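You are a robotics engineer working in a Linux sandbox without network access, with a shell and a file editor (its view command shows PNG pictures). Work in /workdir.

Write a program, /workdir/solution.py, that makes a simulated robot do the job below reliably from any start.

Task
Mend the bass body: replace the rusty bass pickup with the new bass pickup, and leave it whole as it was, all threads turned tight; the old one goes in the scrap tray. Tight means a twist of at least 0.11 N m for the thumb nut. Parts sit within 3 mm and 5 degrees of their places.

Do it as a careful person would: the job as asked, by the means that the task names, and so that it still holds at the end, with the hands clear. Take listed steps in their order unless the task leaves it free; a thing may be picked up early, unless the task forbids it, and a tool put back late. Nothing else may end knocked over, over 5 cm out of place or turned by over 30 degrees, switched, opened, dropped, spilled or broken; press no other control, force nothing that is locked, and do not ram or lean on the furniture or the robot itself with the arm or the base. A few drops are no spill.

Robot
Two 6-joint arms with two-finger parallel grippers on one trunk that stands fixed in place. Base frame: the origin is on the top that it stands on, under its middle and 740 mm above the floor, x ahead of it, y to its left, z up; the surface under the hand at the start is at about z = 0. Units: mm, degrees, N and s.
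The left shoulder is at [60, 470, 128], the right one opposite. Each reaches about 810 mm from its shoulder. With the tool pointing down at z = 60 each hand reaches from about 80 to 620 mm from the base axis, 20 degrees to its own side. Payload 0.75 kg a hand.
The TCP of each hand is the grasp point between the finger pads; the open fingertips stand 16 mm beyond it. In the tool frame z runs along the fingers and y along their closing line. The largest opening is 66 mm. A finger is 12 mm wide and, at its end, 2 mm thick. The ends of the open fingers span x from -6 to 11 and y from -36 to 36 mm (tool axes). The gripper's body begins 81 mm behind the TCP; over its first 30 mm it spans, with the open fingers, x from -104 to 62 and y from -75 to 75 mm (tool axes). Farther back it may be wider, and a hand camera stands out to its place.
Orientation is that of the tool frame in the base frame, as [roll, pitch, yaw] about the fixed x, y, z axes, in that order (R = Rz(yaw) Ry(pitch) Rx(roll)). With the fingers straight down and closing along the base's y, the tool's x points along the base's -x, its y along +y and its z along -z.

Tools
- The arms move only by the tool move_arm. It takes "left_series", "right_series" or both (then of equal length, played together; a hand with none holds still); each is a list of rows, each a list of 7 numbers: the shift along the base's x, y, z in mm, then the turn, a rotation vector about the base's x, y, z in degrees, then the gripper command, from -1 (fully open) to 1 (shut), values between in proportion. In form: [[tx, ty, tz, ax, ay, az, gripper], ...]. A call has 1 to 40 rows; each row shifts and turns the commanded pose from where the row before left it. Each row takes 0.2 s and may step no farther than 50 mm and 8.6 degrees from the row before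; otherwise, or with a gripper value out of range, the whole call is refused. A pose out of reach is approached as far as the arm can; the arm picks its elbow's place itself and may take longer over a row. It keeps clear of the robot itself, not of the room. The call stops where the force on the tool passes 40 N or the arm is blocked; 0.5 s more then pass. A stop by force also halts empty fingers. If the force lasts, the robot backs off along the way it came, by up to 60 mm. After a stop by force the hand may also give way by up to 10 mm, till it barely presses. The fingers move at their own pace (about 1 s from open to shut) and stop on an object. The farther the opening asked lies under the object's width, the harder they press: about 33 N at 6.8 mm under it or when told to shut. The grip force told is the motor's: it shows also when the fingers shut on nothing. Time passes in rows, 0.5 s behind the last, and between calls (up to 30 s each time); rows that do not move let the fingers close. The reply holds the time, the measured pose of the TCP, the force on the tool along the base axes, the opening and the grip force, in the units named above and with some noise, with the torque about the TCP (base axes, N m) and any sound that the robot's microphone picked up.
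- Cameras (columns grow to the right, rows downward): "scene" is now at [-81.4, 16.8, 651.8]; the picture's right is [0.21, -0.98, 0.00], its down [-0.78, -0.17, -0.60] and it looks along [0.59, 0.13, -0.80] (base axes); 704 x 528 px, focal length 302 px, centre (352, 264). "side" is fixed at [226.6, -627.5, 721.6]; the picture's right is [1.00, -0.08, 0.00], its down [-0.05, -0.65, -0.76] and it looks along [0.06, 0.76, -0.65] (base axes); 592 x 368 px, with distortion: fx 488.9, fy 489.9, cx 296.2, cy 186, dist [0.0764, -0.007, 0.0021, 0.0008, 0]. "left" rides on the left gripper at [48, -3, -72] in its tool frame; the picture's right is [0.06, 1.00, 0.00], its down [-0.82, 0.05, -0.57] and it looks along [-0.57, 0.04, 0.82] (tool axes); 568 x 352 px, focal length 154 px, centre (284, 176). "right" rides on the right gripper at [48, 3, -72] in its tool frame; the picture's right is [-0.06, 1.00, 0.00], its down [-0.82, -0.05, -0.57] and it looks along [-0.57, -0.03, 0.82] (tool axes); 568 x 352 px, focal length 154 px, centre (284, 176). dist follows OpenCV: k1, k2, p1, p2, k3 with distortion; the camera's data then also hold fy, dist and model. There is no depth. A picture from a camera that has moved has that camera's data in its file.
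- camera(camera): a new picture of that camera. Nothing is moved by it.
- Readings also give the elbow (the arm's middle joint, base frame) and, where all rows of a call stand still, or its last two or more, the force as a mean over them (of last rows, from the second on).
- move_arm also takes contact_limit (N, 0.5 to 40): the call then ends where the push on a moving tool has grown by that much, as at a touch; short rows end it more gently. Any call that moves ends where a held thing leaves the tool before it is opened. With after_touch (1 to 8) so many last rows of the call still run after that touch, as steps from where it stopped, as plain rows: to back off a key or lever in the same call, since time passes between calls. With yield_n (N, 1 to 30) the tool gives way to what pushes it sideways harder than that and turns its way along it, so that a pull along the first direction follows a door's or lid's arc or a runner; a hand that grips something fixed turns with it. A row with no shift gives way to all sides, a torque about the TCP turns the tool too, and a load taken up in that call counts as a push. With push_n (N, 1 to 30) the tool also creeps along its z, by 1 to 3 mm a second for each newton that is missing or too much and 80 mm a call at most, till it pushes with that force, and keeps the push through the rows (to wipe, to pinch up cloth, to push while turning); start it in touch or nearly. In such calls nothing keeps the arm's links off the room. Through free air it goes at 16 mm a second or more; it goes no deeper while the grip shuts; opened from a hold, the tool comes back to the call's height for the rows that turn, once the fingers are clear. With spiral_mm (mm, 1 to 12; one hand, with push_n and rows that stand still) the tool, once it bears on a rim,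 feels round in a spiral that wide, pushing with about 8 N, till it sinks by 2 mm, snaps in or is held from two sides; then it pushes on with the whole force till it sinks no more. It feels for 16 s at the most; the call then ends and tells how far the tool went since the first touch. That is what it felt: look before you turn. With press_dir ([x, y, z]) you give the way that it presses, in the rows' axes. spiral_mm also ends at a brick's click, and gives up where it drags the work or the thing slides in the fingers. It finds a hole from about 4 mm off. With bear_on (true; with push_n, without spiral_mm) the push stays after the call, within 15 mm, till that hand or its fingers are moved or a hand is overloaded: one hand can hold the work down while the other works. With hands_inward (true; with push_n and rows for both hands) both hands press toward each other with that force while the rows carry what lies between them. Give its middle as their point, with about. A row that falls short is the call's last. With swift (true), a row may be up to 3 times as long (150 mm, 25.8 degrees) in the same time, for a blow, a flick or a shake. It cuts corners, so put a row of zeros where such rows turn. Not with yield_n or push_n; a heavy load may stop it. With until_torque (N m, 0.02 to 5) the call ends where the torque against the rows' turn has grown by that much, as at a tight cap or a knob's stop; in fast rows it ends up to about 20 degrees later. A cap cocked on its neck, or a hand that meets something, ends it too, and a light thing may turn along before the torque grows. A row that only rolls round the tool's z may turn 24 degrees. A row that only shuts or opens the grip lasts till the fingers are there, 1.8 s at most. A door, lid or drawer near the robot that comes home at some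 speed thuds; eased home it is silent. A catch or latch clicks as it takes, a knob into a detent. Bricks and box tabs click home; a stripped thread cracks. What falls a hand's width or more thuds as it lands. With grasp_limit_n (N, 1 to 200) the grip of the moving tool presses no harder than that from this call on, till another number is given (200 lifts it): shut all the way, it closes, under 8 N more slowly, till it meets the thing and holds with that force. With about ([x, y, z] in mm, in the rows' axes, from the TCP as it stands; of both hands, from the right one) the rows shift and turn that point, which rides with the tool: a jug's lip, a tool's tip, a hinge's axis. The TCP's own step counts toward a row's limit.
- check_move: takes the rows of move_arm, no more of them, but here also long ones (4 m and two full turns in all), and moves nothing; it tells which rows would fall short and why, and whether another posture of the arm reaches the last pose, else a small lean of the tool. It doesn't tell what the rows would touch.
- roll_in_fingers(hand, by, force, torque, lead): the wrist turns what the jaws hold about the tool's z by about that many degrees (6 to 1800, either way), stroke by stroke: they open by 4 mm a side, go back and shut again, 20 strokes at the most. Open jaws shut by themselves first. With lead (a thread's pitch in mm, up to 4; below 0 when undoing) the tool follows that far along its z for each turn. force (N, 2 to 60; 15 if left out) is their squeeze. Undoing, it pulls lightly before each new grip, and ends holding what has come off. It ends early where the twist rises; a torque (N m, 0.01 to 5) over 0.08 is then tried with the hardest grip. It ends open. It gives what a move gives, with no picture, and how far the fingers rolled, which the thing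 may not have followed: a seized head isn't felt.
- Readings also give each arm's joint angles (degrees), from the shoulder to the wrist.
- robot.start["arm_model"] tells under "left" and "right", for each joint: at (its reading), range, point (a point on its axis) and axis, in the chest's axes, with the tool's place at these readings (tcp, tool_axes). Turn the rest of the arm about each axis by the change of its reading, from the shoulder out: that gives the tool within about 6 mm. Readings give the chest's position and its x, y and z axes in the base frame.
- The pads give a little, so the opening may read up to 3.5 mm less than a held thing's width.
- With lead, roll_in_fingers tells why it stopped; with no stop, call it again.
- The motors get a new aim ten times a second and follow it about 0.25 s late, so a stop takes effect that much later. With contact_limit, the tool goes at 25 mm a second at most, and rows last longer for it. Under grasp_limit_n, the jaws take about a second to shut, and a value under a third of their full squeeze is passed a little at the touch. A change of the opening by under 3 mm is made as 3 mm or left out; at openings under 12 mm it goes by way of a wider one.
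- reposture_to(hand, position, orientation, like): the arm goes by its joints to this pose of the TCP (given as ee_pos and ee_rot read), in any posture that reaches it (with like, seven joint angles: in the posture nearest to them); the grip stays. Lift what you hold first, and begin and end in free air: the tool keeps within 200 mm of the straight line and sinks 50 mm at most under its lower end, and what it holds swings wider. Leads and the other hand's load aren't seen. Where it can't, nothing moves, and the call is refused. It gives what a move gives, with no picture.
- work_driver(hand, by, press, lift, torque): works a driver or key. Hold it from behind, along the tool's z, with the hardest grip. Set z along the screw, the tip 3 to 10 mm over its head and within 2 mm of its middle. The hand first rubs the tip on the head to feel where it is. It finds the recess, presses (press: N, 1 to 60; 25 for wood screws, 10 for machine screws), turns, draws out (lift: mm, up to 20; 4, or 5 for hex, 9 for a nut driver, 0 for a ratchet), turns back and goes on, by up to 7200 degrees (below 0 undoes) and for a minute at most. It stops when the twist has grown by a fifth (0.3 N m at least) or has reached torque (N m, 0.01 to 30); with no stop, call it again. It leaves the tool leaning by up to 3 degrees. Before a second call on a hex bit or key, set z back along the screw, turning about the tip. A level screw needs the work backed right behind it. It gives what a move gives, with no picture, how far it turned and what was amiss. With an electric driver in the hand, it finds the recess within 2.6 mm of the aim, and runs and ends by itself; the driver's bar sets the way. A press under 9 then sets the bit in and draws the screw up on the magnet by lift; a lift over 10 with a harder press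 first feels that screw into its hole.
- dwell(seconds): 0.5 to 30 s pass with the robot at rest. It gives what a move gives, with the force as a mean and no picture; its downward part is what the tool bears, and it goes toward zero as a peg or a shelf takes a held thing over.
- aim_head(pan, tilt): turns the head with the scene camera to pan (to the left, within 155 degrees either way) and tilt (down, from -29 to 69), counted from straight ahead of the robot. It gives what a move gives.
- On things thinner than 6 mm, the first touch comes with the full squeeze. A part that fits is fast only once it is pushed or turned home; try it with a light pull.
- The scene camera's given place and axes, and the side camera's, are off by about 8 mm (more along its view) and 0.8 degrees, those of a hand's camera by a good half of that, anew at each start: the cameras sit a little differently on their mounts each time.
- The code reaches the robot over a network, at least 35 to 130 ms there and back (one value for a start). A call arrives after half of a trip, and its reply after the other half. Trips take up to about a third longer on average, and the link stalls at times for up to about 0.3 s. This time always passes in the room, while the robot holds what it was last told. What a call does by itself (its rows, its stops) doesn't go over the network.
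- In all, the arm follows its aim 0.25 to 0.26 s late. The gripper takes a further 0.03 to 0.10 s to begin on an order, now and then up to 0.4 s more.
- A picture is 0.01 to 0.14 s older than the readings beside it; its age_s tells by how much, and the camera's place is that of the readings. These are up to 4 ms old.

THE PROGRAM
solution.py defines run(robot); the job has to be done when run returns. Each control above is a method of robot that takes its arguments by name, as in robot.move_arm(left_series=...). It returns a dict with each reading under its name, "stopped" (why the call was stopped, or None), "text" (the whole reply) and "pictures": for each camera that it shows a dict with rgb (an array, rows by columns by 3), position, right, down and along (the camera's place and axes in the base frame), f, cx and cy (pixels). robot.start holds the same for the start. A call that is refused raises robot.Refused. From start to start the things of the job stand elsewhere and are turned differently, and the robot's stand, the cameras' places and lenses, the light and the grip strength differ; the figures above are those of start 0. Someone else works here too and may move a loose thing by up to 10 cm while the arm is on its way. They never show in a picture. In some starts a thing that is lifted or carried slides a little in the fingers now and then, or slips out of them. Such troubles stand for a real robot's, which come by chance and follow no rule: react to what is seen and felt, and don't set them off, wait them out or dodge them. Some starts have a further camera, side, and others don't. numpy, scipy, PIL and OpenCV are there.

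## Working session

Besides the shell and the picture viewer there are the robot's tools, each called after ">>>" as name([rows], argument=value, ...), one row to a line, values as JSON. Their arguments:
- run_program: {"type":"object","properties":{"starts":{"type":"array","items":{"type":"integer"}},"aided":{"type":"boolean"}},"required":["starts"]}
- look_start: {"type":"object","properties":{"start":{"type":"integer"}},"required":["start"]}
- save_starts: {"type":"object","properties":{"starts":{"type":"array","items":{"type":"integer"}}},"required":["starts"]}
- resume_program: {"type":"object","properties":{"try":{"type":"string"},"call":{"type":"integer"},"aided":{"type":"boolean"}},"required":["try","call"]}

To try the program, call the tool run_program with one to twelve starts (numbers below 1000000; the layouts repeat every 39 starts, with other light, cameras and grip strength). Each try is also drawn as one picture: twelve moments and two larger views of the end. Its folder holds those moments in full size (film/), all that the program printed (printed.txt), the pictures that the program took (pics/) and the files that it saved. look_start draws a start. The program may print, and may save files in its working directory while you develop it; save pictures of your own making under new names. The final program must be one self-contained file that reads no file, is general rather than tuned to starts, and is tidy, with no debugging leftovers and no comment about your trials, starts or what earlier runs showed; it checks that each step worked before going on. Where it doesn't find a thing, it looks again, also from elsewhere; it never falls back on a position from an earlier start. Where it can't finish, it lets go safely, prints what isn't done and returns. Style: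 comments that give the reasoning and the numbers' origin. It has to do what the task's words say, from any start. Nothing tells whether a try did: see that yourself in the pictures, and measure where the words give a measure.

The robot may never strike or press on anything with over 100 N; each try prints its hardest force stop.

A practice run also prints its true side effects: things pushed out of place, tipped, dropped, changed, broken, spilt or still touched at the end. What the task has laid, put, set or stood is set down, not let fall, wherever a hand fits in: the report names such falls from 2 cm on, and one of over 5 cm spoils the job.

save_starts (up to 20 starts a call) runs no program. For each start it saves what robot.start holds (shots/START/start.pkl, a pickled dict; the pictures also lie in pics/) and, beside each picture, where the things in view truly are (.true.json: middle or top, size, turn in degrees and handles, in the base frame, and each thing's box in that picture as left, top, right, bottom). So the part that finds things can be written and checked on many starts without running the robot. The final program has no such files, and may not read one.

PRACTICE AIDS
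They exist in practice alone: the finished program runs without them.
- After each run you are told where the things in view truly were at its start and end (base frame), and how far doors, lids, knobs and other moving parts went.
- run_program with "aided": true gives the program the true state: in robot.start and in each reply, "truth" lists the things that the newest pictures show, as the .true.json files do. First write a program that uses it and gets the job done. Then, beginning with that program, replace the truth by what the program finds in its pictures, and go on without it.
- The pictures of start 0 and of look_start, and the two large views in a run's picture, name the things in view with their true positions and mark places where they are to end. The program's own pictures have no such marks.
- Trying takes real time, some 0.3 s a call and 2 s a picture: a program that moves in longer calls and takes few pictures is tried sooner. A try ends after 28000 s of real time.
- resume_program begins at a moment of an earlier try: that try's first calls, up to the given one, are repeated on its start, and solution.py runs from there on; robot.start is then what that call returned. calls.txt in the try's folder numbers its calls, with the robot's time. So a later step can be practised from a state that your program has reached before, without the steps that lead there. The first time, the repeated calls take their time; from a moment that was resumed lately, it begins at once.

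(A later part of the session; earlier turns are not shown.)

```bash
cd /workdir && cat src/40_arm.py
```

```text
# --------------------------------------------------------------------------
# An arm: what it reads, where it truly is, and how to bring it somewhere
# --------------------------------------------------------------------------

JOINTS = [0, 1, 3, 4, 5, 6]     # the third of the seven listed joints doesn't move
# Measured by stepping the arm to and fro, in degrees from shoulder to wrist: how far a joint's
# aim must lead before friction lets it go. Each joint also wanders by about WANDER.
STICK = np.array([0.15, 0.7, 0.3, 0.05, 0.08, 0.1])
WANDER = 0.2
GIVE = np.array([0.19] * 3 + [0.8] * 3)   # degrees a joint yields to 1 N m
SHOULDER, ELBOW, ROLL = 1, 2, 5


class Arm:
    def __init__(self, cell, name):
        self.cell, self.name = cell, name
        start = cell.robot.start
        model, chest = start["arm_model"][name], at(*start["chest position"])
        chest[:3, :3] = np.transpose(start["chest axes"])
        self.q0, self.limits = np.array(model["at"])[JOINTS], np.array(model["range"])[JOINTS]
        self.points = carry(chest, np.array(model["point"])[JOINTS])
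        self.axes = unit(np.array(model["axis"])[JOINTS] @ chest[:3, :3].T)
        tool = at(*model["tcp"])
        tool[:3, :3] = Rot.from_matrix(np.transpose(model["tool_axes"])).as_matrix()
        self.tool0 = chest @ tool
        self.shoulder = self.points[1]
        self.offsets = np.zeros(6)      # true joint angles minus read ones
        self.rest_error = np.zeros(6)   # what the last picture showed beyond these offsets
        self.sag = np.zeros(6)          # a joint's aim minus its angle, friction aside
        self.side = np.zeros(6)         # the way that each joint last went
        self.fresh = True               # the sag is yet to be learnt
        self.opening, self.mount, self.has_looked = WIDEST, None, False
        self.take(start)
        self.handed = np.sign(self.slopes[5, ROLL])
        self.aim = DOWN.copy()          # the commanded pose, which the rows step on from
        self.aim[:3, 3] = self.read[:3, 3]

    def forward(self, q):
        """The tool's pose at these joint angles, and its change per degree of each joint."""
        T, axes, points = np.eye(4), [], []
        for axis, point, angle in zip(self.axes, self.points, q - self.q0):
            axes.append(T[:3, :3] @ axis)
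            points.append(carry(T, point))
            turn = twist([0, 0, 0, *(axis * angle)])
            turn[:3, 3] = point - turn[:3, :3] @ point
            T = T @ turn
        T = T @ self.tool0
        return T, np.vstack([np.radians(np.cross(axes, T[:3, 3] - points)).T, np.transpose(axes)])

    def inverse(self, pose, q):
        for _ in range(40):
            T, slopes = self.forward(q)
            step = np.linalg.solve(slopes.T @ slopes + 1e-3 * np.eye(6), slopes.T @ apart(pose, T))
            q = q + step / max(1.0, np.abs(step).max() / 15)
            q[:ROLL] = np.clip(q[:ROLL], *self.limits[:ROLL].T)
            if np.abs(step).max() < 1e-3:
                break
        q[ROLL] = wrap(q[ROLL])
        return q

    def take(self, reply):
        """Take in the readings of a reply."""
        self.read = at(*reply[self.name + "_ee_pos"])
        self.read[:3, :3] = Rot.from_euler("xyz", reply[self.name + "_ee_rot"], degrees=True).as_matrix()
        # The pose is read more finely than the joint angles are.
        self.q = self.inverse(self.read, np.array(reply[self.name + "_joint angles"])[JOINTS])
        self.gap = reply[self.name + "_finger_gap"]
        self.force = np.array(reply[self.name + "_ft_force"])
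        self.torque = reply[self.name + "_wrist_torque"][2]
        self.reckon()

    def reckon(self):
        self.modelled, self.slopes = self.forward(self.q + self.offsets)
        self.pose = nudged(self.modelled, self.rest_error)

    def joints_for(self, target):
        """The joint readings at which the tool truly is at `target`."""
        return self.inverse(nudged(target, -self.rest_error), self.q + self.offsets) - self.offsets

    def reaches(self, target):
        """A nearly straight arm can't correct its height, so 22 degrees of elbow are kept."""
        q = self.joints_for(target)
        miss = apart(nudged(self.forward(q + self.offsets)[0], self.rest_error), target)
        return norm(miss) < 0.5 and q[ELBOW] > 22 and abs(q[ROLL]) < 170

    def leaned(self, target, axis=None):
        """`target`, with the fingers leaning outward about their tips as far as the reach needs."""
        best = np.cross(unit((target[:3, 3] - self.shoulder) * [1, 1, 0]), [0, 0, 1])
        axis = best if axis is None else axis * np.sign(axis @ best)
        for lean in range(0, 46, 3):
            pose = nudged(target @ at(z=TIP), np.r_[0, 0, 0, lean * axis]) @ at(z=-TIP)
            if self.reaches(pose):
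                return pose
        return target

    def play(self, path, **options):
        """Play a row for each aim in `path`; returns whether a stop that `options` ask for ended it."""
        grip = float(np.clip(1 - 2 * self.opening / WIDEST, -1, 1))
        for first in range(0, len(path), 40):
            aims = [self.aim] + path[first:first + 40]
            rows = [[*map(float, apart(b, a)), grip] for a, b in zip(aims, aims[1:])]
            reply = self.cell.call("move_arm", **{self.name + "_series": rows}, **options)
            self.aim = aims[-1]
            if "commanded pose is now" in reply["text"]:
                self.aim, self.sag, self.fresh = self.read, np.zeros(6), True
            if self.load and self.gap < self.load.width - 5:
                thing = self.load
                thing.put(self.cell.landing(thing), None)
                raise Mishap(f"the {thing.name} slipped out of the fingers")
            if reply["stopped"]:
                if not options:
                    raise Mishap(f"the {self.name} arm {reply['stopped']}")
                return True
        return False

    def line(self, start, end, pace):
        """Aims along a straight line, `pace` mm apart, with the wrist kept off its roll stops."""
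        roll = self.inverse(end, self.q)[ROLL] - self.inverse(start, self.q)[ROLL]
        roll *= np.sign(self.slopes[3:, ROLL] @ self.pose[:3, 2])
        way = apart(end @ at(yaw=-roll), start)
        turn = norm(way[3:] + roll * start[:3, 2])
        n = int(max(norm(way[:3]) / pace, turn / min(7.5, pace / 2))) + 1
        return [nudged(start, way * s) @ at(yaw=roll * s) for s in np.arange(1, n + 1) / n]

    def move(self, q, side, pace):
        """Bring the joints to the readings q in free air, each from its `side`, and learn their sag."""
        aim = self.forward(q + self.sag + STICK * side)[0]
        self.play(self.line(self.aim, aim, pace) + [aim] * 2)
        # Once the sag is known, half of a miss is taken up; the other half is as likely the wander.
        self.sag = np.clip(self.sag + (1 if self.fresh else 0.5) * (q - self.q), -4, 4)
        self.side, self.fresh = side, False

    def go(self, target, pace=25.0):
        if not self.reaches(target):
            raise Mishap(f"the {self.name} arm doesn't reach {target[:3, 3].round()}")
        q = self.joints_for(target)
        self.move(q, np.where(np.abs(q - self.q) > WANDER, np.sign(q - self.q), self.side), pace)

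    def rise(self, height, pace=8.0):
        self.go(self.leaned(at(z=height) @ self.pose), pace)

    def aim_at(self, aim, pace=2.0, **options):
        return self.play(self.line(self.aim, aim, pace) + [aim] * 2, **options)

    def dip(self, depth):
        """Lower the tool by the shoulder alone, which keeps it steadiest sideways."""
        q = self.inverse(self.aim, self.q)
        q[SHOULDER] += -depth / self.slopes[2, SHOULDER] + STICK[SHOULDER] * (1 - self.side[SHOULDER])
        self.side[SHOULDER] = 1
        self.aim_at(self.forward(q)[0])

    def before_dip(self, target, depth):
        """The pose from which a dip of `depth` ends at `target`."""
        return nudged(target, self.slopes[:, SHOULDER] * depth / self.slopes[2, SHOULDER])

    def bear(self, force, **options):
        """Press straight down with this force (pull, below 0); a free tool goes about 1 mm for 1 N."""
        torques = -force * np.degrees(self.slopes[2]) / 1000
        self.side = np.sign(torques.round(1))
        return self.aim_at(self.forward(self.q + self.sag + STICK * self.side + GIVE * torques)[0], 3, **options)

    def feel(self):
        """Let the robot feel round for the hole; 3 mm is twice what the hand misses its aim by."""
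        if not self.play([self.aim] * 3, push_n=6, spiral_mm=3, press_dir=[0, 0, -1]):
            # The search has left the aim somewhere unknown. A touch sets it to the measured pose.
            self.aim = self.read
            self.aim_at(at(z=-10) @ self.aim, contact_limit=1.5)

    def slopes_at(self, about):
        slopes = self.slopes.copy()
        slopes[:3] += np.radians(np.cross(slopes[3:].T, self.pose[:3, 2] * about)).T
        return slopes

    @property
    def wound(self):
        """The wrist's roll, counted anticlockwise as seen from above (the arms are mirror images)."""
        return self.q[ROLL] * self.handed

    def roll(self, by, pace=22.0, **options):
        """Turn the wrist alone, anticlockwise as seen from above."""
        n = int(abs(by) / pace) + 1
        path = [self.aim @ at(yaw=-by * s) for s in np.arange(1, n + 1) / n]
        return self.play(path + path[-1:], **options)

    def miss(self, target, about=TIP):
        return apart(target @ at(z=about), self.pose @ at(z=about))

    def settle(self, target, sideways=1.0, upward=1.5, lean=2.0, turn=1.5, about=TIP):
        """Edge the tool to within these bounds of `target`, taken at `about` mm along the fingers.

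        The shoulder sticks the most, so it is left where it is, at the cost of a little lean.
        """
        for _ in range(12):
            error = self.miss(target, about)
            if norm(error[:2]) < sideways and abs(error[2]) < upward and norm(error[3:5]) < lean and abs(error[5]) < turn:
                return True
            slopes = self.slopes_at(about)
            weight = 1 / np.array([sideways, sideways, upward, lean, lean, turn])
            free = np.arange(6) != SHOULDER
            step = np.zeros(6)
            step[free] = np.linalg.lstsq(slopes[:, free] * weight[:, None], error * weight, rcond=None)[0]
            if np.abs((error - slopes @ step) * weight).max() > 0.7:
                step = np.linalg.solve(slopes, error)
            side = np.where(np.abs(step) > 0.04, np.sign(step), self.side) * (step != 0)
            self.move(self.q + step, side, 4)
        return False

    def jaws(self, opening):
        rows = 3 + int(abs(self.gap - opening) / 12)    # 66 mm take a second, and start late
        self.opening = opening
        self.play([self.aim] * rows)

    @property
    def load(self):
        return next((thing for thing in self.cell.things if thing.on is self), None)

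    @property
    def tips(self):
        """The fingertips' height."""
        return (self.pose @ at(z=TIP))[2, 3]

    def picture(self):
        picture = self.cell.picture(self.name)
        picture.pose = self.pose @ self.mount
        for side in (1, -1):
            shade = (np.array(FINGER_SHADE) + [0, self.gap / 2, 0]) * [1, side, 1]
            cv2.fillPoly(picture.masked, [picture.project(carry(self.pose, shade)).round().astype(np.int32)], 1)
        picture.masked = cv2.dilate(picture.masked, np.ones((5, 5), np.uint8))
        return picture
```

```bash
cd /workdir && cat src/50_cell.py
```

```text
# --------------------------------------------------------------------------
# The cell: where the arms and the things are, as far as the pictures tell
# --------------------------------------------------------------------------

class Cell:
    def __init__(self, robot):
        self.robot, self.heard = robot, ""
        self.body = Thing("bass body", BODY, BASS_SIGN)
        self.tray = Thing("scrap tray", TRAY, TRAY_SIGN)
        # The fingertips stay 2 to 5 mm above whatever a part stands on or in.
        self.guard = Thing("pickguard", GUARD, GUARD_SIGN, at(*REST, 5, 90), 11)
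        self.knob = Thing("volume knob", KNOB, KNOB_SIGN, at(z=5), 20)
        self.nuts = [Thing("thumb nut", NUT, NUT_SIGN, at(z=4), 17) for _ in STUDS]
        self.old = Thing("rusty pickup", PICKUP, OLD_SIGN, at(z=16), 33)
        self.good = Thing("sound pickup", PICKUP + POLES, NEW_SIGN, at(z=16), 33)
        self.new = Thing("new pickup", PICKUP + POLES, NEW_SIGN, at(z=16), 33)
        self.all = [self.body, self.tray, self.guard, self.knob, *self.nuts, self.old, self.good, self.new]
        self.arms = self.left, self.right = Arm(self, "left"), Arm(self, "right")
        # The variances of both arms' joint offsets (degrees), and of the body's x, y and yaw.
        self.doubt = np.diag(np.r_[[1.2, 1, 1.5, 3, 2, 4] * 2, 12, 12, 4] ** 2.0)

    @property
    def things(self):
        """The things that have been found."""
        return [thing for thing in self.all if thing.local is not None]

    def call(self, control, **arguments):
        reply = getattr(self.robot, control)(**arguments)
        self.heard += " ".join(line for line in reply["text"].splitlines() if line.startswith("heard"))
        for arm in self.arms:
            arm.take(reply)
        return reply

    def picture(self, camera):
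        return Picture(self.robot.camera(camera=camera)["pictures"][camera])

    def overview(self, xy):
        """Turn the head toward a place on the table, and take its picture."""
        eye = self.robot.start["pictures"]["scene"]["position"]
        x, y = np.subtract(xy, eye[:2])
        pan, tilt = np.degrees([np.arctan2(y, x), np.arctan2(eye[2], np.hypot(x, y))])
        self.call("aim_head", pan=float(pan), tilt=float(min(tilt, 66)))
        return self.picture("scene")

    def ground(self, pose):
        """What lies under a pose, and its height there."""
        def within(thing, xy, size):
            return (np.abs(carry(inv(thing.pose), pose[:3, 3])[:2] - xy) < np.divide(size, 2)).all()

        def over(thing):
            return thing.prisms[0].distance(carry(inv(thing.pose), pose[:3, 3])) <= 0

        if within(self.body, POCKET, (60, 62)):
            return self.body, POCKET_FLOOR
        if over(self.body):
            return self.body, GUARD_TOP if self.guard.seated and over(self.guard) else BODY_TOP
        if self.tray in self.things and within(self.tray, (0, 0), (104, 124)):
            return self.tray, TRAY_FLOOR
        return None, 0.0

    def landing(self, thing):
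        return level(thing.pose, self.ground(thing.pose)[1])

    def look(self, arm):
        """Take a picture with a hand's camera, and learn from the bass in it where that hand is."""
        picture = arm.picture()
        fixed = [self.body] + [thing for thing in self.things if thing.seated and thing.on is self.body]

        def fits(sigma, reaches):
            motion, hits = picture.fit_things(fixed, self.things, picture.pose @ inv(arm.mount), sigma, reaches)
            if share(hits) > 0.55 and hits.sum() > 50:
                self.learn(arm, inv(motion) @ picture.pose @ inv(arm.mount))
            return share(hits) > 0.55 and hits.sum() > 50, len(hits)

        picture.sure, in_view = fits([3, 3, 3, 1, 1, 1], (6, 4, 2, 2)) if arm.has_looked else (False, np.inf)
        if not picture.sure and in_view > 100 and aside(arm.pose, self.body.pose) < 200:
            # Much of the bass should show and doesn't: it has been moved, or the hand is read far off.
            rough = [8, 8, 8, 3, 3, 4], (20, 14, 9, 6, 4, 2, 2)
            if arm.has_looked:
                self.doubt[12:, 12:] += np.diag([20, 20, 5]) ** 2
            picture.sure = fits(*rough)[0]
            if not picture.sure:
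                pose = picture.search(BASS_SIGN, self.body.pose[:2, 3], 0, 130)[0][1]
                picture.pose = self.body.pose @ inv(pose) @ picture.pose
                picture.sure = fits(*rough)[0]
        picture.pose = arm.pose @ arm.mount
        return picture

    def learn(self, arm, seen):
        """Share out how far a hand is seen from where it was reckoned (a Kalman filter).

        The joint offsets explain a hand's error to about 1.5 mm and 0.4 degrees. What is left
        over is kept too, since it holds as long as the hand stays nearby.
        """
        on_body, first = inv(self.body.pose) @ seen, 6 * self.arms.index(arm)
        x, y = seen[:2, 3] - self.body.pose[:2, 3]
        H = np.zeros((6, 15))
        H[:, first:first + 6] = arm.slopes
        H[[0, 1, 0, 1, 5], [12, 13, 14, 14, 14]] = -1, -1, y, -x, -1
        self.doubt += np.diag(np.r_[[0.02] * 12, 0.5, 0.5, 0.15] ** 2)     # the body slides as it is worked on
        gain = self.doubt @ H.T @ inv(H @ self.doubt @ H.T + np.diag([1.5, 1.5, 2, 0.5, 0.5, 0.3]) ** 2)
        change = gain @ apart(seen, arm.modelled)
        self.doubt -= gain @ H @ self.doubt
        self.body.local = nudged(self.body.pose, [*change[12:14], 0, 0, 0, change[14]])
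        for each, part in zip(self.arms, (change[:6], change[6:12])):
            each.offsets += part
            each.reckon()
        arm.rest_error, arm.has_looked = apart(self.body.pose @ on_body, arm.modelled), True
        arm.reckon()

    def refit(self, thing, picture):
        """Correct a thing's pose by its outline; the share of it that fits, or 0 and no change."""
        reaches = 8, 5, 3, 2, 2
        if thing.on in self.arms:
            # Between the jaws it can only slide, and swing about their closing line.
            pivot = thing.on.pose @ at(z=TIP)
            sigma = [1.5, 0.5, 1.5, 0, 0, 0] if thing.round else [4, 0.5, 3, 1, 5, 0.7]
        elif thing is self.tray:
            pivot, sigma, reaches = thing.pose, [10, 10, 3, 1, 1, 5], (22, 14, *reaches)
        else:
            # Small round parts tell nothing of their depth. For the others, height and tilt take up
            # the camera's error.
            pivot = thing.pose
            sigma = [4, 4, 0.3, 0, 0, 0] if thing.round else [5, 5, 3, 1.5, 1.5, 5]
        motion, hits = picture.fit_things([thing], self.things, pivot, sigma, reaches)
        if share(hits) < (0.7 if thing is self.tray else 0.55) or hits.sum() < 13:
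            return 0.0
        thing.put(motion @ thing.pose, thing.on, thing.seated)
        return share(hits)

    def candidates(self, thing, picture, centre, half):
        """Poses in which `thing` may lie within `half` of `centre`, the likeliest first."""
        held = [arm.load for arm in self.arms if arm.load]
        others = [t for t in self.things if t not in (thing, self.body, self.guard, self.tray, *held)]
        found = []
        for floor in (0.0,) if thing is self.tray else (0.0, POCKET_FLOOR, BODY_TOP):
            for score, pose in picture.search(thing.sign, centre, floor, half, held):
                height = 0.0 if thing is self.tray else self.ground(pose)[1]
                # The true parts score 0.5 to 0.9, in the scene camera's coarse pictures from 0.4.
                if score > 0.4 and abs(height - floor) < 5 and all(aside(pose, t.pose) > 18 for t in others):
                    found.append((score, level(pose, height)))
        return [pose for _, pose in sorted(found, key=lambda item: -item[0])]

    def spot(self, thing, picture, centre, half=130):
        """Search a hand's picture for a loose thing, and take the place where its outline fits best."""
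        poses = self.candidates(thing, picture, centre, half)[:3]
        if thing is self.tray:      # with its far half hidden, its sides are easily mixed up
            poses += [pose @ at(yaw=90) for pose in poses[:1]]
        fits = [(0.01, thing.on, thing.local)]
        for pose in poses:
            thing.put(pose, None if thing is self.tray else self.ground(pose)[0])
            fits.append((self.refit(thing, picture), thing.on, thing.local))
        fit, thing.on, thing.local = max(fits, key=lambda item: item[0])
        return fit > 0.5
```

```bash
cd /workdir && cat src/60_job.py; cat dev/none.py dev/r.py off.py tr.sh tb.py pv.py
```

```text
# --------------------------------------------------------------------------
# Handling: finding, taking, carrying, putting down and fitting in
# --------------------------------------------------------------------------

# The highest thing on the bass, the knob, ends at 63, and a long move may sag by 13 mm.
CLEAR = 78.0


class Hands(Cell):
    def hand_at(self, pose, tips):
        return level(pose, tips + TIP) @ DOWN

    def travel(self, arm, target):
        """Take the empty hand to a pose above everything."""
        if arm.tips < CLEAR - 5:
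            arm.rise(CLEAR + 5 - arm.tips)
        arm.go(arm.leaned(target))

    def withdraw(self, arm):
        """Out of the other hand's way, and out of the head's view of the bass."""
        self.travel(arm, at(250, 0.6 * arm.shoulder[1], 200) @ DOWN)

    def handiest(self, arm, poses, grip):
        """Of poses that are as good as each other, the one that leaves the wrist the most roll."""
        return min(poses, key=lambda pose: abs(arm.joints_for(pose @ grip)[ROLL]))

    def places_to_look(self, thing, arm):
        """Where it was last, then what the head sees, then all the table within the arm's reach."""
        last = thing.pose if thing in self.things else None
        if last is not None:
            yield last
            self.withdraw(arm)
        centre, half = (last[:2, 3], 150) if last is not None else (self.body.pose[:2, 3] + (0, 250), 330)
        yield from self.candidates(thing, self.overview(centre), centre, half)[:3]
        stations = [at(x, y) for x in (170, 310, 450) for y in (-160, 0, 160, 320)]
        for station in sorted(stations, key=lambda s: aside(s, arm.pose if last is None else last)):
            if arm.reaches(self.hand_at(station, 130)) and (last is None or aside(station, last) < 220):
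                yield station

    def find(self, thing, arm):
        """Find a loose thing with a hand's camera, which sees best on its own side of the fingers."""
        for place in self.places_to_look(thing, arm):
            self.travel(arm, self.hand_at(at(place[0, 3] + 15, place[1, 3]), max(place[2, 3] + 55, 90)))
            if self.spot(thing, self.look(arm), place[:2, 3]):
                return
        raise Trouble(f"the {thing.name} is nowhere to be seen")

    def take(self, thing, arm, wound=None):
        """Shut the jaws on a thing. A nut is taken with the wrist `wound` so far, ready for a stroke."""
        arm.opening = thing.width + 16
        if not thing.seated:
            self.find(thing, arm)
        grip = thing.hold @ at(z=TIP) @ DOWN
        above = thing.height - thing.hold[2, 3] + 10
        if wound is not None:
            q = arm.joints_for(thing.pose @ grip)
            thing.local = thing.local @ at(yaw=wound - q[ROLL] * arm.handed)
        elif thing.round:
            thing.put(level(at(*thing.pose[:2, 3], 0, yaw_of(self.body.pose)), thing.pose[2, 3]), thing.on, thing.seated)
        elif thing is not self.guard and not thing.seated:
            thing.put(self.handiest(arm, [thing.pose, thing.pose @ at(yaw=180)], grip), thing.on)
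        # If the arm has to lean to lift the thing, it leans about the closing line from the start.
        lifted = level(thing.pose, CLEAR)
        grip = inv(lifted) @ arm.leaned(lifted @ grip, (lifted @ grip)[:3, 1])

        def visit(height, pace):
            arm.go(at(z=height) @ thing.pose @ grip, pace)
            picture = self.look(arm)
            if not thing.seated and not self.refit(thing, picture):
                raise Mishap(f"the {thing.name} is no longer where it was seen")
            return aside(thing.pose @ grip, arm.pose)

        if aside(thing.pose @ grip, arm.pose) > 25:
            self.travel(arm, at(z=max(above, CLEAR + 5 - (thing.pose @ thing.hold)[2, 3])) @ thing.pose @ grip)
        # The open jaws clear the thing by 8 mm; half of that must be left before they go down.
        if not any(visit(above, 10) < 4 for _ in range(4)):
            raise Mishap(f"the hand doesn't come to rest over the {thing.name}")
        visit(1, 5)
        arm.settle(thing.pose @ grip)
        arm.jaws(0)
        if abs(arm.gap - thing.width) > 3.5:
            thing.seated = False
            raise Mishap(f"the jaws missed the {thing.name}")
        thing.put(thing.pose, arm, thing.seated)
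        thing.local = at(y=-(thing.local @ thing.hold)[1, 3]) @ thing.local     # the jaws centre it

    def let_go(self, thing, support, seated=False):
        arm = thing.on
        thing.put(thing.pose, support, seated)
        arm.jaws(thing.width + 16)
        arm.rise(thing.height - thing.hold[2, 3] + 10)

    def bring(self, thing, goal, height):
        """Lift a held thing to `height` and carry it level until it is over `goal`."""
        arm = thing.on
        thing.seated = False
        for _ in range(3):
            if thing.pose[2, 3] < height - 4:
                arm.go(arm.leaned(level(thing.pose, height) @ inv(thing.local)), 5)
        arm.go(arm.leaned(level(goal, height) @ inv(thing.local)), 12)

    def hover(self, thing, goal, height, **bounds):
        """Bring a held thing to rest `height` above `goal()`, so that a dip will land it there."""
        arm = thing.on
        for final in (False, True):
            target = arm.before_dip(goal() @ inv(thing.local), height)
            if final:
                return arm.settle(target, about=thing.local[2, 3], **bounds)
            arm.go(at(z=2) @ target, 5)
            self.refit(thing, self.look(arm))

    def lay(self, thing, support, goal):
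        """Set a held thing down. The hand aims 4 mm too deep, so the thing stands before it is let go."""
        self.hover(thing, goal, 4, sideways=2, upward=2, turn=2)
        thing.on.dip(thing.pose[2, 3] - goal()[2, 3] + 4)
        arm = thing.on
        self.let_go(thing, support)
        thing.put(level(thing.pose, goal()[2, 3]), support)
        return arm

    def fit_in(self, thing, place, rim, depth, slack, **bounds):
        """Lower a held thing over `place` on the body, past a rim, to within `slack` of `depth`.

        It goes down with a few newtons, and feels round only where it is held up: feeling round
        in a hole would drag the body about.
        """
        arm = thing.on
        self.hover(thing, lambda: level(self.body.pose @ place, rim), 3, sideways=0.8, upward=1.2, **bounds)
        arm.dip(thing.pose[2, 3] - rim + 3)
        searches = 0
        while thing.pose[2, 3] > depth + slack:
            before = thing.pose[2, 3]
            arm.bear(5)
            if thing.pose[2, 3] > max(before - 1.2, depth + slack):
                if searches == 2:
                    raise Mishap(f"the {thing.name} didn't go in")
                arm.feel()
                searches += 1

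    def attempt(self, arm, step, *arguments):
        """Do a step, and begin it again from what is then seen and felt if it goes amiss."""
        for _ in range(6):
            try:
                return step(*arguments)
            except Mishap as mishap:
                print(f"{mishap}; trying again")
                self.back_off(arm)
        raise Trouble("it went amiss six times")

    def back_off(self, arm):
        try:
            if arm.load and arm.load.seated:
                arm.load.put(arm.load.pose, self.body, True)
            if not arm.load:
                arm.jaws(max(arm.gap + 10, 32))
            arm.rise(np.clip(CLEAR + 5 - (arm.load.pose[2, 3] if arm.load else arm.tips), 5, 30), 5)
        except Mishap as mishap:
            print(mishap)


# --------------------------------------------------------------------------
# The job
# --------------------------------------------------------------------------

STROKE = 162.0      # the wrist rolls 170 degrees either way
# Small parts wait on the body's flat top, beside the pickguard, and in the neck pocket.
KNOB_PARK, NUT_PARKS = (-60, 138, BODY_TOP), [(72, 135, BODY_TOP), (*POCKET, POCKET_FLOOR)]


class Job(Hands):
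    def nearer(self, xy):
        return min(self.arms, key=lambda arm: norm(carry(self.body.pose, [*xy, 0]) - arm.shoulder))

    def survey(self):
        for arm in self.arms:
            picture = Picture(self.robot.start["pictures"][arm.name])
            for _ in range(4):
                arm.mount = find_mount(picture, arm.read, arm.gap)
                if arm.mount is not None:
                    break
                arm.go(at(x=-30) @ arm.pose @ at(yaw=25))       # the fingers need a lighter ground
                picture = self.picture(arm.name)
            else:
                raise Trouble(f"the {arm.name} camera doesn't show its fingers")
        scene = Picture(self.robot.start["pictures"]["scene"])
        for _ in range(3):
            score, self.body.local = scene.search(BASS_SIGN, (330, 0), 0, 300)[0]
            if score > 0.3 and self.size_up():
                break
            for arm in self.arms:
                self.withdraw(arm)
            scene = self.overview((330, 0))
        else:
            raise Trouble("the bass body is nowhere to be seen")

    def size_up(self):
        """Look at the bass with both hands, and tell the rusty pickup from the sound one."""
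        seats = [(self.guard, 0, 0, BODY_TOP), (self.knob, *SHAFT, GUARD_TOP)]
        seats += [(nut, *stud, GUARD_TOP) for nut, stud in zip(self.nuts, STUDS)]
        for thing, *seat in seats:
            thing.put(self.body.pose @ at(*seat), self.body, True)
        for arm, other in (self.arms[::-1], self.arms):
            self.withdraw(other)
            self.travel(arm, self.hand_at(self.body.pose @ at(20, 0.05 * arm.shoulder[1]), 140))
            picture = self.look(arm)
            if not picture.sure:
                return False

        def rust(cavity):
            top = picture.from_above(carry(self.body.pose, [*cavity, 0]), PICKUP_TOP, 12, 2)[1]
            return np.mean(np.log(top[..., 0] + 10) - np.log(top[..., 2] + 10))

        sound, self.cavity = sorted(CAVITIES, key=rust)
        self.good.put(self.body.pose @ at(*sound, CAVITY_FLOOR), self.body, True)
        self.old.put(self.body.pose @ at(*self.cavity, CAVITY_FLOOR), self.body, True)
        return True

    def free_spot(self):
        """A bare piece of table for the pickguard, near the body and on the right arm's side."""
        points, colours, seen = self.overview((150, -200)).from_above((150, -200), 0, 320, 4)
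        soft = cv2.GaussianBlur(np.log(colours + 10), (0, 0), 1)
        edges = np.hypot(*np.gradient(soft, axis=(0, 1))).max(-1) > 0.05
        room = np.zeros((81, 81), np.float32)
        turned = curve(GUARD_LINE, 80) @ self.body.pose[:2, :2].T
        cv2.fillPoly(room, [np.int32(turned / 4 + 40.5)], 1)
        clutter = cv2.filter2D(np.float32(edges | ~seen), -1, cv2.dilate(room, np.ones((7, 7))))
        way = norm(points[..., :2] - self.body.pose[:2, 3], axis=2)
        cost = np.where((np.abs(points[..., :2] - (150, -200)) < 150).all(-1), clutter + 0.1 * way, np.inf)
        cell = np.unravel_index(cost.argmin(), cost.shape)
        return at(*points[cell][:2], 0 if clutter[cell] < 40 else CLEAR, yaw_of(self.body.pose))

    def park(self, thing, spot, height):
        def goal():
            return at(*carry(self.body.pose, spot), yaw_of(thing.pose))

        self.bring(thing, goal(), height)
        self.lay(thing, self.body, goal)

    def knob_off(self, arm):
        knob = self.knob
        if knob.on is not arm:
            if knob.seated:
                self.pull_knob(arm, self.arms[arm is self.left])
            else:
                self.take(knob, arm)
        self.park(knob, KNOB_PARK, SHAFT_TOP + 8)

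    def pull_knob(self, arm, helper):
        """The pull would lift the body, so the other hand holds it down, leaning out of the way."""
        def post(tips):
            return self.body.pose @ at(-62, -35, tips) @ twist([0, 0, 0, 30, 0, 0]) @ DOWN @ at(z=-TIP)

        self.take(self.knob, arm)
        helper.opening = 0
        self.travel(helper, post(100))
        try:
            self.look(helper)
            helper.go(post(GUARD_TOP + 8), 8)
            self.look(helper)
            helper.dip(helper.tips - GUARD_TOP + 2)
            helper.bear(20)
            start = arm.tips
            for pull in range(8, 40, 4):
                arm.bear(-pull)
                if arm.tips > start + 5:
                    break
            else:
                raise Mishap("the volume knob didn't come off")
            self.knob.seated = False
            arm.go(level(self.knob.pose, SHAFT_TOP + 8) @ inv(self.knob.local), 5)
        finally:
            helper.go(post(100), 10)
            self.withdraw(helper)

    def unscrew(self, nut, arm, stud, spot):
        """Turn a nut stroke by stroke under a light pull, which lifts it as soon as it is free."""
        for _ in range(14):     # its 6.4 turns of thread take 8 strokes
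            if nut.on is not arm:
                self.take(nut, arm, -STROKE if nut.seated else None)
            if not nut.seated:
                return self.park(nut, spot, STUD_TOP + 8)
            start, height = arm.tips, nut.pose[2, 3]
            arm.bear(-3)
            arm.roll(2 * STROKE)
            arm.bear(-7)
            if arm.tips > start + 3:
                nut.seated = False
                arm.rise(STUD_TOP + 8 - nut.pose[2, 3], 5)
                arm.roll(-arm.wound)
            else:
                self.end_stroke(nut, stud, min(height + PITCH * 0.88, THREAD_TOP), -STROKE)
        raise Trouble("a thumb nut doesn't come off")

    def end_stroke(self, nut, stud, height, wound):
        """Let go of a nut on its stud, and wind the wrist back above it."""
        arm = nut.on
        arm.bear(0)
        self.let_go(nut, self.body, True)
        nut.local = at(*stud, height)
        arm.roll(wound - arm.wound)

    def guard_off(self):
        guard, arm = self.guard, self.right
        if guard.on is not arm:
            self.take(guard, arm)
        spot = self.free_spot()
        self.bring(guard, spot, CLEAR)
        if spot[2, 3] == 0:
            # It rests on the table but stays in the hand, which keeps its place in the fingers known.
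            arm.go(level(spot, 5) @ inv(guard.local), 6)
            arm.dip(guard.pose[2, 3] + 1)

    def scrap(self):
        old, arm, tray = self.old, self.left, self.tray

        def goal():
            options = [level(tray.pose, TRAY_FLOOR) @ at(yaw=yaw) for yaw in (90, -90)]
            return self.handiest(arm, options, inv(old.local))

        if tray not in self.things:
            self.find(tray, arm)
        if old.on is not arm:
            self.take(old, arm)
        for _ in range(4):
            self.bring(old, goal(), CLEAR)
            before, picture = tray.pose, self.look(arm)
            if not self.refit(tray, picture) and not self.spot(tray, picture, before[:2, 3]):
                self.lose_tray()
            elif aside(before, tray.pose) < 10:
                return self.lay(old, tray, goal)
        raise Mishap("the scrap tray isn't under the hand")

    def lose_tray(self):
        self.bring(self.old, self.body.pose @ at(0, 120), CLEAR)
        for pose in self.candidates(self.tray, self.overview(self.tray.pose[:2, 3]), self.tray.pose[:2, 3], 200)[:1]:
            self.tray.put(pose, None)

    def new_in(self):
        new, arm, seat = self.new, self.left, at(*self.cavity)
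        if new.on is not arm:
            self.take(new, arm)
        self.bring(new, self.body.pose @ seat, CLEAR)
        self.refit(new, self.look(arm))
        # Half a degree moves its ends by 0.4 mm.
        self.fit_in(new, seat, BODY_TOP, CAVITY_FLOOR, 3, lean=1.2, turn=0.6)
        arm.bear(6)
        self.let_go(new, self.body, True)
        new.local = at(*self.cavity, CAVITY_FLOOR)

    def guard_on(self):
        guard, arm = self.guard, self.right
        if guard.on is not arm:
            self.take(guard, arm)
        # The guard hides the body from the hand's camera, so the hand first looks from beside it.
        self.bring(guard, self.body.pose @ at(x=-110), CLEAR)
        self.refit(guard, self.look(arm))
        self.bring(guard, self.body.pose, CLEAR)
        self.fit_in(guard, np.eye(4), SHAFT_TOP, BODY_TOP, 2.5, lean=0.8, turn=0.4)
        arm.bear(4)
        self.let_go(guard, self.body, True)
        guard.local = at(z=BODY_TOP)

    def start_thread(self, nut, arm, stud):
        if nut.on is not arm:
            self.take(nut, arm)
            self.refit(nut, self.look(arm))
        self.bring(nut, at(*carry(self.body.pose, [*stud, 0])[:2], 0, yaw_of(nut.pose)), STUD_TOP + 8)
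        arm.roll(STROKE - arm.wound)
        self.fit_in(nut, at(*stud, 0, yaw_of(inv(self.body.pose) @ nut.pose)), STUD_TOP, THREAD_TOP, 1.3, turn=4)
        arm.bear(5)
        arm.roll(-2 * STROKE)
        start = arm.tips
        arm.bear(-6)
        if arm.tips > start + 2:
            raise Mishap("the thumb nut's thread didn't catch")
        self.end_stroke(nut, stud, THREAD_TOP - PITCH * 0.88, STROKE)

    def screw_down(self, nut, arm, stud):
        """Run a nut down until the twist rises, then tighten it."""
        for _ in range(14):
            self.take(nut, arm, STROKE)
            height = max(nut.pose[2, 3] - PITCH * 0.88, GUARD_TOP)
            arm.bear(1)
            if arm.roll(-2 * STROKE, 12, until_torque=0.1):
                twist_felt = self.tighten(arm)
                if twist_felt:
                    self.let_go(nut, self.body, True)
                    nut.local = at(*stud, GUARD_TOP)
                    return print(f"thumb nut tightened with {twist_felt:.2f} N m")
            self.end_stroke(nut, stud, height, STROKE)
        raise Trouble("a thumb nut doesn't get tight")

    def tighten(self, arm):
        """Turn on in small steps until the twist is twice the 0.11 N m asked for; None if it isn't.

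        The twist grows by 0.0125 N m a degree, its reading is off by up to 0.06, and the fingers
        slip at about 0.4. The jaws must open with the twist still on, or they would undo it.
        """
        felt = [0.0]
        while len(felt) < 16 and arm.wound > -STROKE - 2:
            arm.roll(-4)
            felt.append(arm.torque)
            if np.mean(felt[-2:]) > 0.24 or (len(felt) > 6 and np.mean(felt[-5:]) > 0.18):
                return np.mean(felt[-2:])
        return None

    def knob_on(self, arm):
        knob = self.knob
        if knob.on is not arm:
            self.take(knob, arm)
            self.refit(knob, self.look(arm))
        self.heard = ""
        self.bring(knob, self.body.pose @ at(*SHAFT), SHAFT_TOP + 8)
        # It slips on freely but for the last 2 mm. A hard push before that would tip it over.
        self.fit_in(knob, at(*SHAFT), SHAFT_TOP - 1, GUARD_TOP + 2, 4)
        for push in range(8, 32, 4):
            if "snap" in self.heard or arm.tips < GUARD_TOP + 1:
                break
            arm.bear(push)
        arm.bear(2)
        self.let_go(knob, self.body, True)
        knob.local = at(*SHAFT, GUARD_TOP)

    def press_knob(self, arm):
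        """If it slid in the fingers before it snapped home, the shut fingertips press on its top."""
        top = GUARD_TOP + 22
        arm.go(self.hand_at(self.knob.pose, top + 8), 5)
        arm.jaws(0)
        self.look(arm)
        arm.settle(arm.before_dip(self.hand_at(self.knob.pose, top) @ at(x=-2.5), 4))
        arm.dip(7)
        for push in range(12, 44, 4):
            if "snap" in self.heard:
                break
            arm.bear(push)
        arm.rise(15)
        if "snap" not in self.heard:
            raise Mishap("the volume knob didn't snap home")

    def steps(self):
        """The steps in their order, each with its name and with the arm that does it."""
        arm = self.nearer(SHAFT)
        yield "take the volume knob off", arm, self.knob_off, arm
        for nut, stud, spot in zip(self.nuts, STUDS, NUT_PARKS):
            arm = self.nearer(stud)
            yield "take a thumb nut off", arm, self.unscrew, nut, arm, stud, spot
        yield "lift the pickguard off", self.right, self.guard_off
        yield "put the rusty pickup in the scrap tray", self.left, self.scrap
        yield "put the new pickup in", self.left, self.new_in
        yield "put the pickguard back", self.right, self.guard_on
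        for nut, stud in list(zip(self.nuts, STUDS))[::-1]:
            arm = self.nearer(stud)
            yield "put a thumb nut back", arm, self.start_thread, nut, arm, stud
            yield "tighten that thumb nut", arm, self.screw_down, nut, arm, stud
        arm = self.nearer(SHAFT)
        yield "put the volume knob back", arm, self.knob_on, arm
        yield "press the volume knob home", arm, lambda: "snap" in self.heard or self.press_knob(arm)

    def work(self, first=0):
        for index, (name, arm, step, *arguments) in list(enumerate(self.steps()))[first:]:
            self.stage = index, name
            other = self.arms[arm is self.left]
            if not other.load and aside(other.pose, self.body.pose) < 230:
                self.withdraw(other)
            self.attempt(arm, step, *arguments)
        for arm in self.arms:
            self.withdraw(arm)


def run(robot):
    job = Job(robot)
    job.survey()
    job.work()

def exp(j,L,R):
    restore(j,'024_start0',244); j.work(4)
"""offline: rebuild job state + picture n of a run.  j,arm,P = state('024_start0',310)"""
import sys; sys.path.insert(0,'/workdir')
import pickle,glob,numpy as np,cv2
import solution as S
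from solution import *
from vis0 import tile
Dev.out=sys.stdout
_c={}
def load(run):
    if run not in _c: _c[run]=pickle.load(open(sorted(glob.glob(f'/workdir/runs/{run}*'))[0]+'/log.pkl','rb'))
    return _c[run]
class Rb: pass
def state(run,n):
    D=load(run); r=Rb(); r.start=D['start']; j=Job(r)
    e=[e for e in D['log'] if e['n']==n][0]
    unpack(j,pickle.loads(D['states'][n-1])); Dev.n=n
    r.camera=lambda camera: dict(pictures={camera:e['pic']},truth=e.get('truth'))
    if e['camera']=='scene': return j,None,j.picture('scene')
    arm=j.arms[e['camera']=='right']
    return j,arm,j.look(arm)
def show(j,P,things=None,scale=2,box=None):
    im=cv2.resize(np.uint8(P.rgb),None,fx=scale,fy=scale,interpolation=cv2.INTER_CUBIC)
    pts,_,_=P.outline(things or j.things,j.things,np.eye(4))
    for u,v in (P.project(pts)+.5)*scale: cv2.circle(im,(int(u),int(v)),1,(0,255,0),-1)
    if box: im=im[int(box[1]*scale):int(box[3]*scale),int(box[0]*scale):int(box[2]*scale)]
    return np.ascontiguousarray(im)
#!/bin/sh
# tr.sh RUN_startS from to
awk -v a=$2 -v b=$3 '{ if ($1+0>0) n=$1; else if ($1=="==") n=$2 } n>=a && n<=b' /workdir/runs/$1/trace.txt | sed 's/stopped in row/row/; s/the right tool went since the first touch/went/; s/the left tool went since the first touch/went/; s/ (left hand)//; s/ (right hand)//' | cut -c1-${4:-190}
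import pickle,sys,glob
D=pickle.load(open(glob.glob(f'/workdir/runs/{sys.argv[1]}*')[0]+'/log.pkl','rb')); name=sys.argv[2] if len(sys.argv)>2 else 'bass body'
last=None
for e in D['log']:
    tr=e.get('truth') if e['control']=='camera' else e['r'].get('truth')
    k=sorted((tuple(int(v) for v in t['centre']),int(t['yaw']),int(t['tilt'])) for t in tr or [] if t['name']==name)
    if k and k!=last: print(e['n'],*k,end='; '); last=k
print()
import pickle,sys,glob,numpy as np,cv2
from vis0 import tile
def load(run):
    return pickle.load(open(sorted(glob.glob(f'/workdir/runs/{run}*'))[0]+'/log.pkl','rb'))
if __name__=='__main__':
    D=load(sys.argv[1]); P={e['n']:e for e in D['log'] if e['control']=='camera'}
    sc=float(sys.argv[3]) if len(sys.argv)>3 else 1.4
    box=eval(sys.argv[4]) if len(sys.argv)>4 else (0,0,9999,9999)
    ims=[]
    for n in eval(sys.argv[2]+','):
        im=cv2.resize(np.ascontiguousarray(P[n]['pic']['rgb'][box[1]:box[3],box[0]:box[2]]),None,fx=sc,fy=sc,interpolation=cv2.INTER_CUBIC)
        cv2.putText(im,str(n),(4,16),0,.6,(255,255,0),2); ims.append(im)
    tile(ims,max(1,min(len(ims),1700//ims[0].shape[1])),'v/a.png')
```

```bash
cd /workdir && cat dev/harness.py; ls runs | tail -20; cat /tmp/hs.py; nproc; free -g
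```

```text
# ---- DEV HARNESS ----
import traceback, pickle, os, sys, glob, builtins
np.set_printoptions(precision=1, suppress=True, linewidth=200)
class Dev:
    n = 0; log = []; states = {}; truth = None; out = None; t = 0
def say(*a): print(*a, file=Dev.out, flush=True)
def tw(T): return np.r_[T[:3, 3], Rot.from_matrix(T[:3, :3]).as_rotvec(degrees=True)]
def fm(v, d=1): return ' '.join(f'{x:.{d}f}'.replace('-0.0', '0.0') for x in v)
def tipstr(job, arm):
    B = inv(job.body.pose) if job.body.local is not None else np.eye(4)
    T = B @ (arm.load.pose if arm.load else arm.pose @ at(z=TIP) @ DOWN)
    return f"{'*' if arm.load else ''}[{fm(T[:3, 3])}|{fm(np.r_[np.degrees(T[:2, 2]), yaw_of(T)])}]"
SKIP = ('left_', 'right_', 'chest', 'head pan', 't:', 'left joints', 'right joints')
_call, _picture, _look, _refit, _cand, _ft, _attempt = Cell.call, Cell.picture, Cell.look, Cell.refit, Cell.candidates, Picture.fit_things, Hands.attempt
def snapshot(job):
    objs = list(job.arms) + job.all; ref = lambda o: None if o is None else objs.index(o)
    return dict(arms=[{k: v for k, v in vars(a).items() if k != 'cell'} for a in job.arms],
                job={k: v for k, v in vars(job).items() if k in ('doubt', 'heard', 'cavity', 'guard_park', 'stage')},
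                things=[(ref(t.on), t.local, t.seated) for t in job.all])
def unpack(job, s):
    objs = list(job.arms) + job.all; vars(job).update(s['job'])
    for a, d in zip(job.arms, s['arms']): vars(a).update(d)
    for t, (on, t.local, t.seated) in zip(job.all, s['things']): t.on = None if on is None else objs[on]
def who():
    f = [f.name for f in traceback.extract_stack()[:-2] if f.name not in ('play', 'move', 'aim_at', 'dlook', '<genexpr>')]
    return '.'.join(f[-2:])
def dcall(self, control, **a):
    Dev.states[Dev.n] = pickle.dumps(snapshot(self))
    r = _call(self, control, **a); Dev.n += 1; Dev.t = r['t']
    h = a.get('hand') or ('left' if 'left_series' in a else 'right'); arm = self.arms[h == 'right']
    extra = ' | '.join(l for l in r['text'].split('\n') if not l.startswith(SKIP)).replace('; the commanded pose is now the measured one', '!')
    say(f"{Dev.n} {h[0].upper()} {who()} {tipstr(self, arm)} F[{fm(arm.force, 0)}] M{arm.torque} g{arm.gap} {extra}")
    Dev.log.append(dict(n=Dev.n, control=control, a=a, r={k: v for k, v in r.items() if k != 'pictures'}))
    return r
def dpicture(self, camera):
    Dev.states[Dev.n] = pickle.dumps(snapshot(self))
    r = self.robot.camera(camera=camera); Dev.n += 1; Dev.truth = r.get('truth')
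    Dev.log.append(dict(n=Dev.n, control='camera', camera=camera, pic=r['pictures'][camera], truth=Dev.truth))
    return Picture(r['pictures'][camera])
def dlook(self, arm):
    Dev.hits = ''; before = inv(self.body.pose) @ arm.pose @ at(z=TIP); p = _look(self, arm)
    say(f"{Dev.n}   look [{fm(apart(inv(self.body.pose) @ arm.pose @ at(z=TIP), before))}]{Dev.hits} {'' if p.sure else 'UNSURE'}")
    return p
def dft(self, things, *a, **k):
    m, h = _ft(self, things, *a, **k); Dev.hits += f' {h.sum()}/{len(h)}'
    return m, h
def drefit(self, thing, picture, *a):
    Dev.hits = ''; before = thing.pose; ok = _refit(self, thing, picture, *a)
    say(f"{Dev.n}   refit {thing.name} [{fm(apart(thing.pose, before))}]{Dev.hits} {'' if ok else 'FAILED'}")
    return ok
def dcand(self, thing, *a, **k):
    c = _cand(self, thing, *a, **k); say(f"{Dev.n}   cand {thing.name}", *[f'[{fm(p[:3, 3], 0)} {yaw_of(p):.0f}]' for p in c[:4]]); return c
def dattempt(self, arm, step, *a):
    say('==', Dev.n, self.stage); Dev.marks.append(Dev.n); return _attempt(self, arm, step, *a)
def print(*a, **k):
    if k: return builtins.print(*a, **k)
    builtins.print(f'[{Dev.n}]', *a); say('!!', *a)
Dev.hits = ''; Dev.marks = []
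Cell.call, Cell.picture, Cell.look, Cell.refit, Cell.candidates, Picture.fit_things, Hands.attempt = dcall, dpicture, dlook, drefit, dcand, dft, dattempt
def restore(job, run, n):
    D = pickle.load(open(sorted(glob.glob(f'/workdir/runs/{run}*'))[0] + '/log.pkl', 'rb'))
    unpack(job, pickle.loads(D['states'][n])); Dev.n = n
    job.robot.start.setdefault('pictures', {})['scene'] = D['start']['pictures']['scene']
    for a in job.arms: a.take(job.robot.start)
_run, _init = run, Cell.__init__
def dinit(self, robot): _init(self, robot); Dev.job = self
Cell.__init__ = dinit
def run(robot):
    Dev.out = open('trace.txt', 'w'); Dev.n = 0; Dev.log = []; Dev.states = {}; Dev.marks = []
    try:
        if 'exp' in globals(): j = Job(robot); exp(j, *j.arms)
        else: _run(robot)
    except Exception as e:
        say(traceback.format_exc()); print('CRASH', repr(e))
    finally:
        Dev.states[Dev.n] = pickle.dumps(snapshot(Dev.job)); None
        pickle.dump(dict(log=Dev.log, states=Dev.states, start=robot.start), open('log.pkl', 'wb'))
015_start0
016_start0
017_start0
018_start0
019_start0
020_start0
021_start0
022_start0
023_start0
024_start0
025_start0
026_start0
027_start1
027_start11
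027_start2
027_start25
027_start3
027_start4
027_start5
027_start7
import sys,re,glob,collections,numpy as np
S=collections.defaultdict(list)
for f in sum([glob.glob(f'/workdir/runs/{a}/trace.txt') for a in sys.argv[1:]],[]):
    stage=-1; prev=''
    for l in open(f):
        w=l.split()
        if not w: continue
        if w[0]=='==': stage=int(w[2].strip('(,'))
        elif len(w)>2 and w[1] in('L','R'):
            z=re.search(r'\[\S+ \S+ (\S+)\|',l); prev=w[1]+w[2].split('.')[0]+('' if w[2]!='visit.go' else 'H' if float(z[1])>54 else 'L')
        elif len(w)>2 and w[1] in('look','refit'):
            m=re.findall(r'(\d+)/(\d+)',l); d=np.array(re.search(r'\[(.*)\]',l)[1].split(),float)
            if m: S[stage,prev,w[1] if w[1]=='look' else w[3][:4]].append((int(m[0][0])/max(1,int(m[0][1])),int(m[0][0]),np.abs(d[:3]).max()))
for k,v in sorted(S.items()):
    v=np.array(v); print(*k,f'n{len(v)} {v[:,0].min():.2f}/{np.median(v[:,0]):.2f} h{v[:,1].min():.0f} d{np.median(v[:,2]):.1f}/{v[:,2].max():.1f}',end=' | ')
2
               total        used        free      shared  buff/cache   available
Mem:               3           0           3           0           0           3
Swap:              0           0           0
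```

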